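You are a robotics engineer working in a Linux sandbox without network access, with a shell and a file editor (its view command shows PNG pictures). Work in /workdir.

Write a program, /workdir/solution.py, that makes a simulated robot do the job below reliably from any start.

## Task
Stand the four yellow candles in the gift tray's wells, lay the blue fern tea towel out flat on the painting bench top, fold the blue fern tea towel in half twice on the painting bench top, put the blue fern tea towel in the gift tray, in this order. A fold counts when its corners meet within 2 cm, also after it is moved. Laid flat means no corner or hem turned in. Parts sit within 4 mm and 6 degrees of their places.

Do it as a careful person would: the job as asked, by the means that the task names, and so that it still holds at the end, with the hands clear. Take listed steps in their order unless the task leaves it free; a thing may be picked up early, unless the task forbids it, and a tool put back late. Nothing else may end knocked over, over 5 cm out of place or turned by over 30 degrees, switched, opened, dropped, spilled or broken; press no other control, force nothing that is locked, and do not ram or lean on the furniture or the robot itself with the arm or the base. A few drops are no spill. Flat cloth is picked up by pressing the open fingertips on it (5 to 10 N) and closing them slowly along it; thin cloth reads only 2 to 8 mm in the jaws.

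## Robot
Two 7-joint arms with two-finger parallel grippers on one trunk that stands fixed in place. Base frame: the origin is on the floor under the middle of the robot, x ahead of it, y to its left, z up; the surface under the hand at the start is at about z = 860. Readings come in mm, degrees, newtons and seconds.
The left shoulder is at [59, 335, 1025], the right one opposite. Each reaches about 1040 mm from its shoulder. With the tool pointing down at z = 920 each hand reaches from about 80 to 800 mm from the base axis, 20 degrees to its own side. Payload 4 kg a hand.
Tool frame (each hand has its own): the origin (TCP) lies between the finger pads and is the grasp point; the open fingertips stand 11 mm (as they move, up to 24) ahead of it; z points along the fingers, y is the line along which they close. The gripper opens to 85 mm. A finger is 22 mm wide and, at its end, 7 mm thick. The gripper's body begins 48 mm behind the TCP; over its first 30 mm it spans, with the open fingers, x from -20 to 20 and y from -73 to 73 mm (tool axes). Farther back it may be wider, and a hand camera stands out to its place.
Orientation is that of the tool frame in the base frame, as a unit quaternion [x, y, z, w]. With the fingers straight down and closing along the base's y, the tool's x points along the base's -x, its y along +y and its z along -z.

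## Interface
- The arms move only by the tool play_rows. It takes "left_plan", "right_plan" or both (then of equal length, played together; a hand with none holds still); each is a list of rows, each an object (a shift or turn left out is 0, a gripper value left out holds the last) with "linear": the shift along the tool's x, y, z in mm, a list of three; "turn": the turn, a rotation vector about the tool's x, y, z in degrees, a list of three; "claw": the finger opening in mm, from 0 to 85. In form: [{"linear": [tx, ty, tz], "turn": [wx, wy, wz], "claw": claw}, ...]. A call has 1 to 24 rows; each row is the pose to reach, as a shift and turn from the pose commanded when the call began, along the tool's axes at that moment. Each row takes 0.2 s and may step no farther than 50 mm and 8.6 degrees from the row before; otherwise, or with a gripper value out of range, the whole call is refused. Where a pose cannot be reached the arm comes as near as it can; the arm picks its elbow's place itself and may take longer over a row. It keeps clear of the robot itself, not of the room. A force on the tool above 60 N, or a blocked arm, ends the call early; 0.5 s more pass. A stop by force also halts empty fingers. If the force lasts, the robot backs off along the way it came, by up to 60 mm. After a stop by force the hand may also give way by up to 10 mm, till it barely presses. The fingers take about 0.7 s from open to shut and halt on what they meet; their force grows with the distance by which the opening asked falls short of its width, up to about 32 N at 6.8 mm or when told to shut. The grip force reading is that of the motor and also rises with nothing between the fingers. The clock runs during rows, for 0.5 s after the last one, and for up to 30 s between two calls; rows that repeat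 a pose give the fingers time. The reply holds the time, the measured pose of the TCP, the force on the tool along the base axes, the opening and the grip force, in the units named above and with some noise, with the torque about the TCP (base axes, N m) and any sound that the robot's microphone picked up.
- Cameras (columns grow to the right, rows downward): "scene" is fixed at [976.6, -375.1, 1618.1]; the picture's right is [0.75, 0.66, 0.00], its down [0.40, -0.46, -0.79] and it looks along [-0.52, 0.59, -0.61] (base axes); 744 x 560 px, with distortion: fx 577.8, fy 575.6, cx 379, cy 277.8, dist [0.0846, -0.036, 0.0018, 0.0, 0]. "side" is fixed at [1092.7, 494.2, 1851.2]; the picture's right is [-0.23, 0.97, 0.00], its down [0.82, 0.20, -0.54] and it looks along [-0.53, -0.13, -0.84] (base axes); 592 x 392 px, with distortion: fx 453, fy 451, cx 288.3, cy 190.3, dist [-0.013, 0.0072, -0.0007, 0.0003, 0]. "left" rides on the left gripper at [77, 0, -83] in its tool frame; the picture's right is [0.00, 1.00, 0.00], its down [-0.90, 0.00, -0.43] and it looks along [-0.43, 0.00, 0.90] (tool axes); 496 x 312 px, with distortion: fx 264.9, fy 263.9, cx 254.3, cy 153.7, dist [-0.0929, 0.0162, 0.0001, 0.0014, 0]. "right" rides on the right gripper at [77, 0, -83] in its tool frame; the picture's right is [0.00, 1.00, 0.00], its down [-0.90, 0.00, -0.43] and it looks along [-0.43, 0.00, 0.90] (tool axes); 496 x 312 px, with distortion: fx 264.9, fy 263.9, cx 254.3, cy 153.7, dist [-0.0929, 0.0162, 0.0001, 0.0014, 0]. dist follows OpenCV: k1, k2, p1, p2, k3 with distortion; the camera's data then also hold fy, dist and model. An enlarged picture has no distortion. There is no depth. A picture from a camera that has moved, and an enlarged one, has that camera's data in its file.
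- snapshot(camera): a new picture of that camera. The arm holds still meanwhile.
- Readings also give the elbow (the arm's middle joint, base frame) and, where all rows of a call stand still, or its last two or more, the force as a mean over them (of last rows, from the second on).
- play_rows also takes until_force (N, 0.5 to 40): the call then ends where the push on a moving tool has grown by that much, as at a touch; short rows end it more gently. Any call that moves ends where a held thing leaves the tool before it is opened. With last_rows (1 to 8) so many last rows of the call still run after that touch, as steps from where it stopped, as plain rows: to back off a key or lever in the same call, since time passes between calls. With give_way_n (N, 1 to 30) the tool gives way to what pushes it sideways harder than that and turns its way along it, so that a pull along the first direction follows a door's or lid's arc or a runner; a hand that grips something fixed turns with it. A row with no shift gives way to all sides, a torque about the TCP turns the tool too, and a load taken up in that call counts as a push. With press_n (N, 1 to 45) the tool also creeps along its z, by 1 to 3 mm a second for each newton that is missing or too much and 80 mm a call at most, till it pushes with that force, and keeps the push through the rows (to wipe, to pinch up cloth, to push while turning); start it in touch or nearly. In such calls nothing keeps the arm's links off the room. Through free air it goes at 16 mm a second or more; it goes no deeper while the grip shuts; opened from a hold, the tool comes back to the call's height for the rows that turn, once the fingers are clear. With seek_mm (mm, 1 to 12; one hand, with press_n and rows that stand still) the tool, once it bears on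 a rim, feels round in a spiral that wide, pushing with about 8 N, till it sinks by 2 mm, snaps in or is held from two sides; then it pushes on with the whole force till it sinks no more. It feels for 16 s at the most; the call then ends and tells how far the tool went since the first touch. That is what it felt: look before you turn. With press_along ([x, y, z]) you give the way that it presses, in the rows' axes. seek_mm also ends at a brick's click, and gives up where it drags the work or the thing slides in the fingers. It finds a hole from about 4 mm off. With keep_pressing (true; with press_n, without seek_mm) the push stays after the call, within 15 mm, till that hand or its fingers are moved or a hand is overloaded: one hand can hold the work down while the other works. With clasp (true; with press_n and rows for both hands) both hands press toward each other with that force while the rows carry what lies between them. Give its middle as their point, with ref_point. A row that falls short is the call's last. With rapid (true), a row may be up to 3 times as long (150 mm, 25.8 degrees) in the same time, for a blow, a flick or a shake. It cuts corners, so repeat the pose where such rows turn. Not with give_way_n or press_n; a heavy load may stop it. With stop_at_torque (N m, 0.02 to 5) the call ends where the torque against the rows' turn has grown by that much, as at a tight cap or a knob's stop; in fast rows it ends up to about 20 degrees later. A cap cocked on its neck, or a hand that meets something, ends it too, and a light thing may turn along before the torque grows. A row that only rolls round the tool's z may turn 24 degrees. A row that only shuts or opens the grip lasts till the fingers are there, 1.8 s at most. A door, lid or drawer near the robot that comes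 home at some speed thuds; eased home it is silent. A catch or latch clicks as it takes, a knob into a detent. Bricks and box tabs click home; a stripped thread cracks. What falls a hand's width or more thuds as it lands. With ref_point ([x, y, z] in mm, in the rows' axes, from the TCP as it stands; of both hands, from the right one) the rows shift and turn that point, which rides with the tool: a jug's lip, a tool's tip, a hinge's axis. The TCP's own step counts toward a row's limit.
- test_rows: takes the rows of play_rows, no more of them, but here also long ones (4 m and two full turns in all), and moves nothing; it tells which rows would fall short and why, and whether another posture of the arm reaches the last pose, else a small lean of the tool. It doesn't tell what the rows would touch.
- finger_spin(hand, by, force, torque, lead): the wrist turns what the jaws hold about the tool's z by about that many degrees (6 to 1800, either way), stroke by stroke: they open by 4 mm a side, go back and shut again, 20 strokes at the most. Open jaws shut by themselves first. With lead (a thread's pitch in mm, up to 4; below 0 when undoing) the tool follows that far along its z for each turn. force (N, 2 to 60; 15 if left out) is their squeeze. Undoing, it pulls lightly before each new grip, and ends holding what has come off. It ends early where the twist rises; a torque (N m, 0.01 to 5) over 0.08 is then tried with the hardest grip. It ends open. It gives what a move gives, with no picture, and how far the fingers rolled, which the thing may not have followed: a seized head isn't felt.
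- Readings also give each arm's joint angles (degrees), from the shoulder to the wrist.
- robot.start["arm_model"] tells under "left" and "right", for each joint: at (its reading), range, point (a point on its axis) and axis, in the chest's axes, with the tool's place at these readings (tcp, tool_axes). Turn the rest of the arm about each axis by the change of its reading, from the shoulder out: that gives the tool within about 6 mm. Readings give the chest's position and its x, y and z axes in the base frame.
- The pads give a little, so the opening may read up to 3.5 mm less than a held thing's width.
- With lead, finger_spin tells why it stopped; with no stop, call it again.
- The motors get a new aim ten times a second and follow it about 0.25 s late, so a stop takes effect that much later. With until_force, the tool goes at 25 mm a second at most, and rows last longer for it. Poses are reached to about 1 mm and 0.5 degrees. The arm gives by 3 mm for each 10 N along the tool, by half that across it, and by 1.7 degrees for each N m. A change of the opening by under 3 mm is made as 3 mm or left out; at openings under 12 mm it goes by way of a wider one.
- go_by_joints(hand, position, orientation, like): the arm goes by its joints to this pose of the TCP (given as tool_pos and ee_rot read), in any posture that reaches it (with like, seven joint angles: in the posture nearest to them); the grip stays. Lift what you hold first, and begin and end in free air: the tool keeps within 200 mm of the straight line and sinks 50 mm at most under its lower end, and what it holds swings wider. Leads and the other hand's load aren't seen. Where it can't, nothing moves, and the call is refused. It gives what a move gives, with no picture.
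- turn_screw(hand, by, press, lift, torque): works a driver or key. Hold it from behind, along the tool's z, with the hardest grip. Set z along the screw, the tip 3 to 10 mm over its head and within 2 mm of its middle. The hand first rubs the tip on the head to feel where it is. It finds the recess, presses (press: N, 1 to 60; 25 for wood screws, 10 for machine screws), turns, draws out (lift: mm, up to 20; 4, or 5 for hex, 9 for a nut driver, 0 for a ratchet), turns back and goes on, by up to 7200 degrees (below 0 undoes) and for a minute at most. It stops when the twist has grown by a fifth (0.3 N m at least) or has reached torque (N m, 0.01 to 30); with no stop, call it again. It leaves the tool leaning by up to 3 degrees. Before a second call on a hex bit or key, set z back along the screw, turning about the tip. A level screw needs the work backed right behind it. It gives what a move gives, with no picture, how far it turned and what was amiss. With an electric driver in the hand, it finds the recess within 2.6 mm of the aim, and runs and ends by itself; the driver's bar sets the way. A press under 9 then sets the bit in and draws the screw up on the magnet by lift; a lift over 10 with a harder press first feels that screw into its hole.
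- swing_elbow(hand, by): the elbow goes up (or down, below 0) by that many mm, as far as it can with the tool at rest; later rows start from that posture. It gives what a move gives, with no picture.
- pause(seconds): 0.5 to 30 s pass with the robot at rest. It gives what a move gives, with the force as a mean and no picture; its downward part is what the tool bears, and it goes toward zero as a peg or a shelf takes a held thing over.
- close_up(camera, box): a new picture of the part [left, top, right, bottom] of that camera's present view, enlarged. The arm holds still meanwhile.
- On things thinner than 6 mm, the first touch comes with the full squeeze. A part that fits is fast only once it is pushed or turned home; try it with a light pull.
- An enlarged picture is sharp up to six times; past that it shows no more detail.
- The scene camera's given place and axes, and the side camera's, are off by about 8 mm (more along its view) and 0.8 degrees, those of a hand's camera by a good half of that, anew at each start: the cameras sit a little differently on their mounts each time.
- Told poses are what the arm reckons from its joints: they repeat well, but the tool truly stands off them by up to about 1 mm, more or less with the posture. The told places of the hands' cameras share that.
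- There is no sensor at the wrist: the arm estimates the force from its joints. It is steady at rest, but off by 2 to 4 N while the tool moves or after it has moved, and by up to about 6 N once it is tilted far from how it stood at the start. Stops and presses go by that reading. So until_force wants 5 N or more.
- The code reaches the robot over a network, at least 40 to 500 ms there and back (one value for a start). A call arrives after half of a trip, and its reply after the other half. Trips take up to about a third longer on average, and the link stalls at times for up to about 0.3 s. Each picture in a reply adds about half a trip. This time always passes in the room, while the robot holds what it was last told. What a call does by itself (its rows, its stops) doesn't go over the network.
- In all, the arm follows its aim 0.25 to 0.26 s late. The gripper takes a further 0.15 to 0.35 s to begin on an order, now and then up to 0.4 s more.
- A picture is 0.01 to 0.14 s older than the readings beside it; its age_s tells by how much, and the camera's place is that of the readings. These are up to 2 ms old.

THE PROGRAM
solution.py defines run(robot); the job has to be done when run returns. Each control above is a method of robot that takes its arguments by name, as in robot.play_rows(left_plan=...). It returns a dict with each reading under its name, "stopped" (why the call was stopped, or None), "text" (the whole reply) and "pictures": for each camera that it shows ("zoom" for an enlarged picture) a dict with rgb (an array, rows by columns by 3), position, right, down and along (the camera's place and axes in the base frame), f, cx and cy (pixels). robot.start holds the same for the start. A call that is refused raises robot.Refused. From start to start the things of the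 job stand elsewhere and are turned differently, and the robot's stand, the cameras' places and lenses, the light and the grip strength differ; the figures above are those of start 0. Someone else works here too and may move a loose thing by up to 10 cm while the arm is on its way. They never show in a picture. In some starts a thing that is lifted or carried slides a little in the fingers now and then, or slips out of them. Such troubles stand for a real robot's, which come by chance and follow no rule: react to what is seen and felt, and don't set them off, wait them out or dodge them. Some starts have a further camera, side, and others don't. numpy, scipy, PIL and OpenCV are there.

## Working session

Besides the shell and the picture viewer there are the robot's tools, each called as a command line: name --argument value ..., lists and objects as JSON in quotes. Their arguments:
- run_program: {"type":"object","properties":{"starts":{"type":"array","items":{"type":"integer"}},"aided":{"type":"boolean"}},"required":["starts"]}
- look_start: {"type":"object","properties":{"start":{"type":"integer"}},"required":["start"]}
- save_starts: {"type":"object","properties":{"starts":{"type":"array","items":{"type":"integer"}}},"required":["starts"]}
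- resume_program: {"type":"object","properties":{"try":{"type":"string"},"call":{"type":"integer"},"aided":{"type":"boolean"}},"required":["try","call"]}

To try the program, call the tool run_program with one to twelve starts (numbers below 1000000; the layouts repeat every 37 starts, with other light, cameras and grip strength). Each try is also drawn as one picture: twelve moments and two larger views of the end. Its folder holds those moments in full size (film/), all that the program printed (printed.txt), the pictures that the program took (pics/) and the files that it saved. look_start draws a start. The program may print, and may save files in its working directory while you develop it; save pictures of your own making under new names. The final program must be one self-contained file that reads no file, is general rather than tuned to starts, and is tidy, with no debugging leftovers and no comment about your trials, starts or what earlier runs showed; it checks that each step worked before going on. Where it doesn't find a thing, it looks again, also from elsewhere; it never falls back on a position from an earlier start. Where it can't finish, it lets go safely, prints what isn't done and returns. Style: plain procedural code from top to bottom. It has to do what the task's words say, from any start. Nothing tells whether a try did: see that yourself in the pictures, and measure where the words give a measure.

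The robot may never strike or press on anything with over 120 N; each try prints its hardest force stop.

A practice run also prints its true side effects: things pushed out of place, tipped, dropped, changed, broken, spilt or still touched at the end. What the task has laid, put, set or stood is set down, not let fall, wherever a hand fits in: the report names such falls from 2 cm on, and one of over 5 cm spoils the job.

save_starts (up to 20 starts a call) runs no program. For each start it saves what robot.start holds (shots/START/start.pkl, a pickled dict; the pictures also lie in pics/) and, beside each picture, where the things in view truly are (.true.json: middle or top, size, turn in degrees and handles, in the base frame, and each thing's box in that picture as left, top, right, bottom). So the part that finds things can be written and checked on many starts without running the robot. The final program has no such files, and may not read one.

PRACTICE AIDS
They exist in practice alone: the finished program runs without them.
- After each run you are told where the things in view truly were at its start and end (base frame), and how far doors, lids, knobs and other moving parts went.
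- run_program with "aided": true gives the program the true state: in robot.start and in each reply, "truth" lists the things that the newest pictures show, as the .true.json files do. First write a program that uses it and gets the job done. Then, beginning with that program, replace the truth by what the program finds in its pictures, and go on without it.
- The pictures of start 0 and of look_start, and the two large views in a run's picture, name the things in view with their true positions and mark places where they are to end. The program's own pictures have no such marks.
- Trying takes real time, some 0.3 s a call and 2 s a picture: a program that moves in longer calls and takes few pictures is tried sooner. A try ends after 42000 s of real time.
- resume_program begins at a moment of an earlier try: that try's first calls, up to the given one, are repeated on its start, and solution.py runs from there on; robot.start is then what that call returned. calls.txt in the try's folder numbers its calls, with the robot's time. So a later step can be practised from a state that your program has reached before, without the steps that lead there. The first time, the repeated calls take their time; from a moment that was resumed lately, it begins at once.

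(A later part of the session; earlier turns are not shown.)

View /workdir/view/a.png

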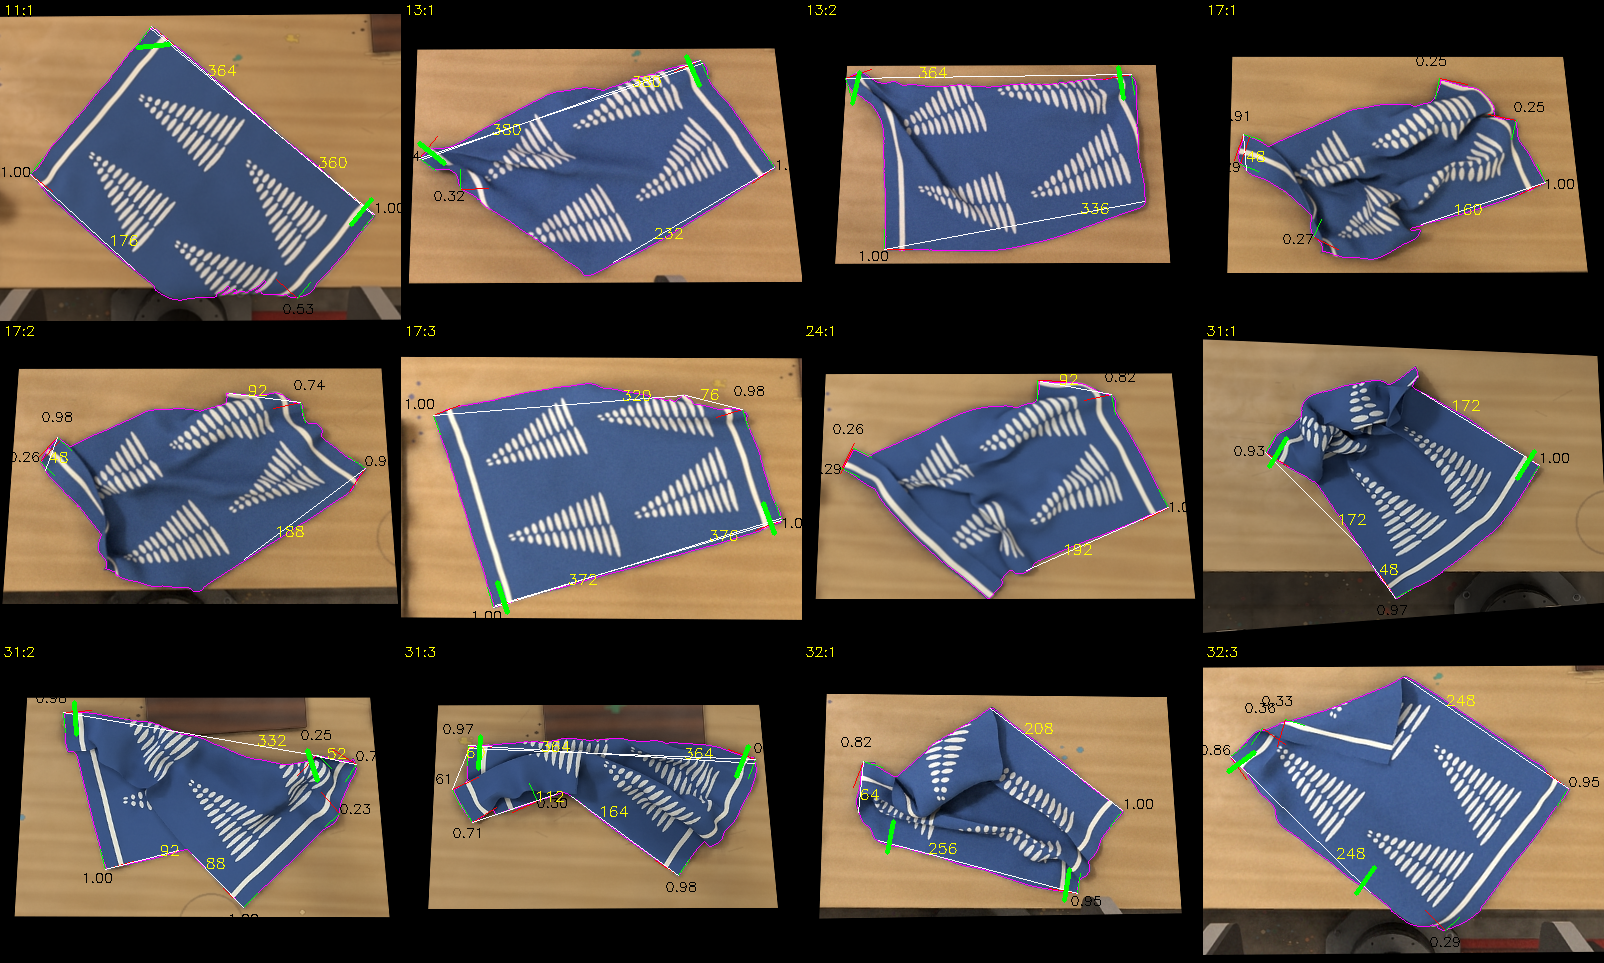

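```bash
cd /workdir; ls; ls src dev runs; wc -l src/*.py dev/e9.py dev/dbg.py
```

```text
dev
pics
runs
shots
solution.py
src
start0
view
dev:
build.sh
c1.py
c2.py
c3.py
c4.py
c5.py
c6.py
c7.py
dbg.py
e1.py
e2.py
e3.py
e4.py
e5.py
e6.py
e7.py
e8.py
e9.py
geo.py
k1.py
k2.py
k3.py
lg.sh
lib0.py
mont.py
off.py
seq.py
summ.py
summ.txt
summ2.py
v1.py

runs:
003_start4
004_start4
005_start11
005_start15
005_start21
005_start30
006_start4
007_start4
008_start1
008_start10
008_start13
008_start14
008_start2
008_start20
008_start22
008_start26
008_start30
008_start36
008_start5
008_start8
009_start11
009_start13
009_start17
009_start21
009_start24
009_start31
009_start32
009_start34
010_start0
010_start1
010_start19
010_start2
010_start27
010_start29
010_start33
010_start4
011_start0
011_start1
011_start19
011_start2
011_start27
011_start4
012_start0
012_start1
012_start19
012_start27
013_start11
013_start13
013_start17
013_start21
013_start24
013_start31
013_start32
013_start34

src:
a_motion.py
b_camera.py
c_see.py
d_candles.py
e_cloth.py
f_towel.py
  238 src/a_motion.py
  163 src/b_camera.py
  158 src/c_see.py
  207 src/d_candles.py
  145 src/e_cloth.py
  278 src/f_towel.py
   60 dev/e9.py
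   62 dev/dbg.py
 1311 total
```

```bash
cd /workdir; cat src/a_motion.py src/b_camera.py
```

```text
from itertools import combinations

import cv2
import numpy as np
from scipy import ndimage
from scipy.optimize import least_squares
from scipy.spatial.transform import Rotation

HANDS = ("left", "right")
SHOULDER = {"left": np.array([60.0, 330.0, 1025.0]), "right": np.array([60.0, -330.0, 1025.0])}
SIDE = {"left": 1.0, "right": -1.0}
UPPER_ARM, FOREARM, WRIST_TO_TIP = 420.8, 314.4, 333.5
TIP = 24.0          # the shut fingertips stand this far ahead of the TCP
REACH = 716.0       # shoulder to wrist, with a margin
EYE = np.array([77.0, 0.0, -83.0])      # the hand camera, in the axes of its tool
FINGER_DEPTH = 119.9     # from the hand camera to the open fingertips' inner corners, along its view
SLACK = np.array([18.0, 18.0, 6.0, 2.5, 2.5, 2.5])      # of a hand camera on its mount, in mm and degrees
UP = np.array([0.0, 0.0, 1.0])

BENCH = 860.0
TRAY_FLOOR, RACK, TRAY_RIM = BENCH + 12.0, BENCH + 24.0, BENCH + 34.0      # the rack is the strip with the wells
WELL_RADIUS, WELL_PITCH = 19.0, 58.5
CANDLE_RADIUS, CANDLE_LENGTH = 17.5, 60.0

TOWEL_LENGTH, TOWEL_WIDTH = 380.0, 250.0
STRIPE = 20.5       # from a short hem to the middle of its white stripe
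PLEAT = 29.0        # from the fingertips to the hem that they hold
STEP = 1.25         # of the towel's map

state = {}


class GiveUp(Exception):
    """The job cannot be carried on."""


class Setback(Exception):
    """A step went wrong and has to be begun again."""


# ---------------------------------------------------------------- poses and motion
# A pose is (tip, yaw, tilt): the point between the shut fingertips, the heading of the
# hand's camera side, and the lean of the fingers from straight down as an (x, y) vector.

def unit(v):
    v = np.asarray(v, float)
    return v / max(np.linalg.norm(v), 1e-9)


def heading(v):
    return float(np.degrees(np.arctan2(v[1], v[0])))


def along(angle):
    return np.array([np.cos(np.radians(angle)), np.sin(np.radians(angle))])


def wrap(angle):
    return (angle + 180.0) % 360.0 - 180.0


def at(xy, z):
    return np.array([xy[0], xy[1], z], float)


def azimuth(hand, point):
    return heading(np.asarray(point[:2]) - SHOULDER[hand][:2])


def swing(tilt):
    return Rotation.from_rotvec(np.radians([tilt[1], -tilt[0], 0.0])).as_matrix()


def tool_axes(yaw, tilt):
    c, s = along(yaw)
    return swing(tilt) @ np.array([[c, s, 0.0], [s, -c, 0.0], [0.0, 0.0, -1.0]])


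def reachable(hand, tip, tilt):
    """Whether the arm, elbow up, holds the fingertips there with that lean."""
    lean = np.radians(np.linalg.norm(tilt))
    fingers = at(unit(tilt) * np.sin(lean), -np.cos(lean))
    wrist = tip - WRIST_TO_TIP * fingers - SHOULDER[hand]
    span = np.linalg.norm(wrist)
    if not 275.0 < span < REACH:
        return False
    bend = np.arccos((FOREARM ** 2 + span ** 2 - UPPER_ARM ** 2) / (2 * FOREARM * span))
    rise = np.arcsin(wrist[2] / span) - bend
    forearm = at(unit(wrist[:2]) * np.cos(rise), np.sin(rise))
    return forearm @ fingers > np.cos(np.radians(111.0))


def within_reach(hand, tip, tilt):
    """The lean, increased away from the shoulder as far as the reach needs it."""
    away = along(azimuth(hand, tip))
    for extra in np.arange(0.0, 90.0, 0.5):
        if reachable(hand, tip, tilt + extra * away):
            return tilt + extra * away
    return tilt


def keep(reply):
    if "left_tool_pos" in reply:
        state["reading"] = reply
    return reply


def reading(hand, name):
    return np.array(state["reading"][hand + "_" + name], float)


def tool_frame(hand):
    return reading(hand, "tool_pos"), Rotation.from_quat(reading(hand, "ee_rot")).as_matrix()


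def pose_of(hand):
    tcp, axes = tool_frame(hand)
    tip = tcp + TIP * axes[:, 2]
    tilt = unit(axes[:2, 2]) * np.degrees(np.arccos(np.clip(-axes[2, 2], -1.0, 1.0)))
    yaw = heading((swing(tilt).T @ axes)[:2, 0])
    return tip, near_yaw(hand, tip, yaw), tilt


def near_yaw(hand, tip, yaw):
    """The same heading, counted so that the wrist never rolls through its limit."""
    return azimuth(hand, tip) + wrap(yaw - azimuth(hand, tip))


def row_to(hand, tip, axes, claw):
    tcp, now = tool_frame(hand)
    row = {"linear": (now.T @ (tip - TIP * axes[:, 2] - tcp)).round(2).tolist(),
           "turn": np.degrees(Rotation.from_matrix(now.T @ axes).as_rotvec()).round(2).tolist()}
    if claw is not None:
        row["claw"] = float(np.clip(claw, 0.0, 85.0))
    return row


def to(tip=None, yaw=None, tilt=None, claw=None):
    """A waypoint; what is left out stays as it is."""
    return tip, yaw, tilt, claw


def move(robot, paths, speed=240.0, **options):
    """Move one or both hands through waypoints, in step. Returns whether a touch that was asked for ended it."""
    paths = {hand: path if isinstance(path, list) else [path] for hand, path in paths.items()}
    now = {hand: pose_of(hand) for hand in paths}
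    steps = {hand: [] for hand in paths}
    for index in range(max(len(path) for path in paths.values())):
        goals, claws = {}, {}
        for hand, path in paths.items():
            tip, yaw, tilt, claws[hand] = path[index] if index < len(path) else to()
            tip = now[hand][0] if tip is None else np.asarray(tip, float)
            yaw = now[hand][1] if yaw is None else near_yaw(hand, tip, yaw)
            tilt = now[hand][2] if tilt is None else np.zeros(2) + tilt
            goals[hand] = tip, yaw, within_reach(hand, tip, tilt)
        count = max(1, *(int(np.ceil(np.linalg.norm(goals[h][0] - now[h][0]) / (0.2 * speed))) for h in paths))
        while True:
            legs = {hand: leg(hand, now[hand], goals[hand], count) for hand in paths}
            if all(small_steps(frames) for frames in legs.values()) or count > 80:
                break
            count += 1
        for hand in paths:
            steps[hand] += [(tip, axes, claws[hand]) for tip, axes in legs[hand][1:]]
        now = goals
    total = len(steps[next(iter(paths))])
    size = int(np.ceil(total / np.ceil(total / 24)))
    for first in range(0, total, size):
        plans = {hand + "_plan": [row_to(hand, *step) for step in steps[hand][first:first + size]] for hand in paths}
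        stopped = keep(robot.play_rows(**plans, **options))["stopped"]
        if stopped and "as was asked" in stopped:
            return True
        if stopped:
            raise Setback(stopped)
        for hand in paths:
            if np.linalg.norm(pose_of(hand)[0] - steps[hand][:first + size][-1][0]) > 16.0:
                raise Setback("the %s hand fell short" % hand)
    return False


def leg(hand, start, goal, count):
    frames = [(start[0], tool_axes(start[1], start[2]))]
    for k in range(1, count + 1):
        tip, yaw, tilt = (a + (b - a) * k / count for a, b in zip(start, goal))
        frames.append((tip, tool_axes(yaw, within_reach(hand, tip, tilt))))
    return frames


def small_steps(frames):
    for (tip_a, a), (tip_b, b) in zip(frames, frames[1:]):
        turn = np.degrees(np.arccos(np.clip((np.trace(a.T @ b) - 1) / 2, -1.0, 1.0)))
        if turn > 7.7 or np.linalg.norm(tip_b - TIP * b[:, 2] - tip_a + TIP * a[:, 2]) > 46.0:
            return False
    return True


def roll(robot, yaws):
    """Roll the hands about their own axes to these headings; quicker than a general turn."""
    turns = {hand: pose_of(hand)[1] - near_yaw(hand, pose_of(hand)[0], yaw) for hand, yaw in yaws.items()}
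    roll_by(robot, turns)


def roll_by(robot, turns):
    count = int(np.ceil(max(abs(turn) for turn in turns.values()) / 23.0))
    if count:
        keep(robot.play_rows(**{hand + "_plan": [{"turn": [0.0, 0.0, turn * k / count]} for k in range(1, count + 1)]
                                for hand, turn in turns.items()}))


def unwind_wrists(robot):
    """Bring both wrist rolls to the middle of their range."""
    roll_by(robot, {hand: -reading(hand, "joint angles")[6] * SIDE[hand] for hand in HANDS})


def rise(robot, hands, height):
    """Take the hands straight up to this height over the bench, where they are lower."""
    paths = {hand: to(at(pose_of(hand)[0], BENCH + height)) for hand in hands if pose_of(hand)[0][2] < BENCH + height - 5.0}
    if paths:
        move(robot, paths)


def parked(hand):
    return to([260.0, 680.0 * SIDE[hand], BENCH + 320.0], 40.0 * SIDE[hand], 0.0, 85.0)


def other(hand):
    return HANDS[1 - HANDS.index(hand)]


def grip(robot, hands, opening, **options):
    rows = [{"claw": float(opening)}]
    keep(robot.play_rows(**{hand + "_plan": rows for hand in hands}, **options))


def touch_down(robot, hand, lowest):
    """Lower the hand gently till it, or what it holds, bears on something. Returns the fingertips' height."""
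    move(robot, {hand: to(at(pose_of(hand)[0], lowest))}, speed=13.0, until_force=6.5)
    return pose_of(hand)[0][2]


# ---------------------------------------------------------------- the hand cameras

def lens(picture, error):
    """A picture with its camera's place and axes, corrected by the mounting error (shift, turn)."""
    axes = np.array([picture["right"], picture["down"], picture["along"]], float).T
    return {"rgb": picture["rgb"],
            "origin": np.array(picture["position"], float) + axes @ error[:3],
            "axes": axes @ Rotation.from_rotvec(np.radians(error[3:6])).as_matrix(),
            "matrix": np.array([[picture["f"], 0.0, picture["cx"]],
                                [0.0, picture.get("fy", picture["f"]), picture["cy"]], [0.0, 0.0, 1.0]]),
            "dist": np.array(picture.get("dist", [0.0] * 5), float)}


def project(view, points):
    """The pixels (column, row) at which these points are seen."""
    local = (np.asarray(points, float) - view["origin"]) @ view["axes"]
    depth = np.maximum(local[..., 2], 1e-3)
    x, y = local[..., 0] / depth, local[..., 1] / depth
    k1, k2, p1, p2 = view["dist"][:4]
    r2 = np.minimum(x * x + y * y, 2.5)
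    gain = 1.0 + k1 * r2 + k2 * r2 * r2
    bent = np.stack([x * gain + 2 * p1 * x * y + p2 * (r2 + 2 * x * x),
                     y * gain + p1 * (r2 + 2 * y * y) + 2 * p2 * x * y], -1)
    return bent * np.diag(view["matrix"])[:2] + view["matrix"][:2, 2]


def rays(view, pixels):
    flat = cv2.undistortPoints(np.asarray(pixels, float).reshape(-1, 1, 2), view["matrix"], view["dist"])[:, 0]
    directions = np.column_stack([flat, np.ones(len(flat))]) @ view["axes"].T
    return directions / np.linalg.norm(directions, axis=1, keepdims=True)


def on_plane(view, pixels, z):
    directions = rays(view, pixels)
    return view["origin"] + directions * ((z - view["origin"][2]) / directions[:, 2:])


def grid(centre, half, z, step):
    """Points on a level plane; the first index runs along x and the second along y."""
    half = np.zeros(2) + half
    x, y = (centre[k] + np.arange(-half[k], half[k] + step / 2, step) for k in (0, 1))
    return np.stack(np.broadcast_arrays(x[:, None], y[None, :], float(z)), -1)


def sample(view, image, points):
    """What the image of this view holds at a grid of points; 0 outside the picture."""
    pixels = np.clip(project(view, points), -9.0, 9999.0).astype(np.float32)
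    return cv2.remap(image, pixels[..., 0], pixels[..., 1], cv2.INTER_LINEAR)


def viewpoint(hand, target, distance, yaw=0.0, claw=85.0):
    """A waypoint from which the hand's camera sees the target, clear of the fingers."""
    away = along(azimuth(hand, target))
    for slant in np.arange(0.0, 60.0, 3.0):
        eye = target + distance * at(-away * np.sin(np.radians(slant)), np.cos(np.radians(slant)))
        tilt = 17.0 * along(yaw) + slant * away
        tip = eye + tool_axes(yaw, tilt) @ (TIP * UP - EYE)
        if reachable(hand, tip, tilt):
            break
    return to(tip, yaw, tilt, claw)


def take_picture(robot, hand):
    picture = keep(robot.snapshot(camera=hand))["pictures"][hand]
    state["lightest"][hand] = np.maximum(state["lightest"][hand], picture["rgb"].max(2))
    return picture


def snapshot(robot, hand):
    return lens(take_picture(robot, hand), state["error"][hand])


def close_up(robot, hand, target, half):
    """An enlarged picture of the square round the target."""
    tcp, axes = tool_frame(hand)
    view = dict(state["lens"][hand], origin=tcp + axes @ EYE, axes=axes @ state["lens"][hand]["axes"])
    rows, columns = view["rgb"].shape[:2]
    pixels = project(view, grid(target, half, target[2], 2 * np.min(half) / 4)).reshape(-1, 2)
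    low, high = pixels.min(0), pixels.max(0)
    size = np.array([columns, rows]) * np.clip(np.max((high - low) / [columns, rows]), 1 / 6, 0.95)
    low = np.clip((low + high - size) / 2, 0.0, [columns, rows] - size)
    reply = keep(robot.close_up(camera=hand, box=np.concatenate([low, low + size]).astype(int).tolist()))
    return lens(reply["pictures"]["zoom"], state["error"][hand])


def learn_lenses(robot):
    """Keep each hand camera's data in the axes of its tool."""
    state["error"] = {hand: np.zeros(6) for hand in HANDS}
    state["lens"], state["lightest"], state["finger row"] = {}, {}, {}
    for hand in HANDS:
        view = lens(robot.start["pictures"][hand], state["error"][hand])
        state["lens"][hand] = dict(view, axes=tool_frame(hand)[1].T @ view["axes"])
        state["lightest"][hand] = view["rgb"].max(2)


def matches(first, second, points):
    """Pixels of the same small marks in two views, found on the plane of these points."""
    images, seen = [], np.ones(points.shape[:2], np.uint8)
    for view in (first, second):
        grey = np.log(view["rgb"][..., 0].astype(np.float32) + 30.0)
        free = np.ones(grey.shape, np.uint8)
        free[int(0.6 * len(free)):] = 0
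        seen &= sample(view, free, points)
        detail = sample(view, grey, points)
        detail = cv2.GaussianBlur(detail, (0, 0), 1.2) - cv2.GaussianBlur(detail, (0, 0), 8.0)
        images.append((128.0 + 120.0 * np.tanh(3.0 * detail)).astype(np.uint8))
    distinct = cv2.cornerMinEigenVal(images[0], 9) > 2e-4
    marks = cv2.goodFeaturesToTrack(images[0], 200, 0.001, 9, mask=cv2.erode(seen, np.ones((21, 21))) & distinct, blockSize=9)
    pairs = []
    if marks is not None:
        there = cv2.calcOpticalFlowPyrLK(*images, marks, None, winSize=(17, 17), maxLevel=2)[0]
        back = cv2.calcOpticalFlowPyrLK(*images[::-1], there, None, winSize=(17, 17), maxLevel=2)[0]
        for a, b, c in zip(marks[:, 0], there[:, 0], back[:, 0]):
            if np.linalg.norm(c - a) < 0.3 and np.linalg.norm(b - a) < 30.0:
                patches = [cv2.getRectSubPix(image, (17, 17), p.tolist()) for image, p in zip(images, (a, b))]
                if cv2.matchTemplate(*patches, cv2.TM_CCOEFF_NORMED)[0, 0] > 0.85:
                    pairs.append([[a[1], a[0], 0.0], [b[1], b[0], 0.0]])
    places = points[0, 0] + np.reshape(pairs, (-1, 2, 3)) * (points[1, 0, 0] - points[0, 0, 0])
    return project(first, places[:, 0]), project(second, places[:, 1])


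def fingers_in(view, lightest):
    """How far forward of its told place the camera sits, and the row from which the fingers hide the view.

    The open fingers are what has stayed dark in all of this camera's pictures."""
    rows, columns = lightest.shape
    corner = np.array([columns // 4, rows * 5 // 9])
    light = cv2.resize(lightest[corner[1]:rows * 5 // 6, corner[0]:-corner[0]].astype(np.float32), None, fx=4, fy=4)
    dark = cv2.morphologyEx((light < np.percentile(light, [4, 70]) @ [0.6, 0.4]).astype(np.uint8), cv2.MORPH_OPEN, disc(8.0))
    blobs = ndimage.label(dark)[0]
    fingers = [corner + np.argwhere(blobs == np.bincount(side[side > 0], minlength=1).argmax())[:, ::-1] / 4.0
               for side in np.array_split(blobs[-1], 2)]
    tips = rays(view, [fingers[0][fingers[0][:, 0].argmax()], fingers[1][fingers[1][:, 0].argmin()]]) @ view["axes"]
    forward = FINGER_DEPTH - 85.0 / max(np.diff(tips[:, 0] / tips[:, 2])[0], 0.1)
    return forward * (abs(forward) < 14.0), min(finger[:, 1].min() for finger in fingers)


def mounting_error(pictures, expected, level, pair_up):
    """The error of a hand camera's mounting that brings the marks of all pictures together on a level plane."""
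    error = expected
    for scale in (6.0, 0.7):
        views = [lens(picture, error) for picture in pictures]
        pairs = [(i, j, *pair_up(views[i], views[j])) for i, j in combinations(range(len(views)), 2)]

        def misses(guess):
            views = [lens(picture, guess) for picture in pictures]
            gaps = [(on_plane(views[i], a, level) - on_plane(views[j], b, level))[:, :2].ravel() * 330.0 / (330.0 - guess[2])
                    for i, j, a, b in pairs if len(a)]
            return np.concatenate(gaps + [np.tile((guess - expected) / [40.0, 40.0, 10.0, 5.0, 5.0, 5.0], 10)])

        error = least_squares(misses, error, bounds=(expected - SLACK, expected + SLACK), loss="cauchy", f_scale=scale).x
    return error


def calibrate(robot, hand, target, pair_up, shifts=()):
    """Look at the target with the hand turned both ways, and from beside it, to learn how its camera sits."""
    pictures = []
    for yaw, shift in [(65.0, 0.0), *((0.0, shift) for shift in shifts), (-65.0, 0.0)]:
        move(robot, {hand: viewpoint(hand, target + [0.0, shift, 0.0], 330.0, yaw + azimuth(hand, target) / 2)})
        pictures.append(take_picture(robot, hand))
    forward, state["finger row"][hand] = fingers_in(state["lens"][hand], state["lightest"][hand])
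    state["error"][hand] = mounting_error(pictures, np.array([0.0, 0.0, forward, 0.0, 0.0, 0.0]), target[2], pair_up)
```

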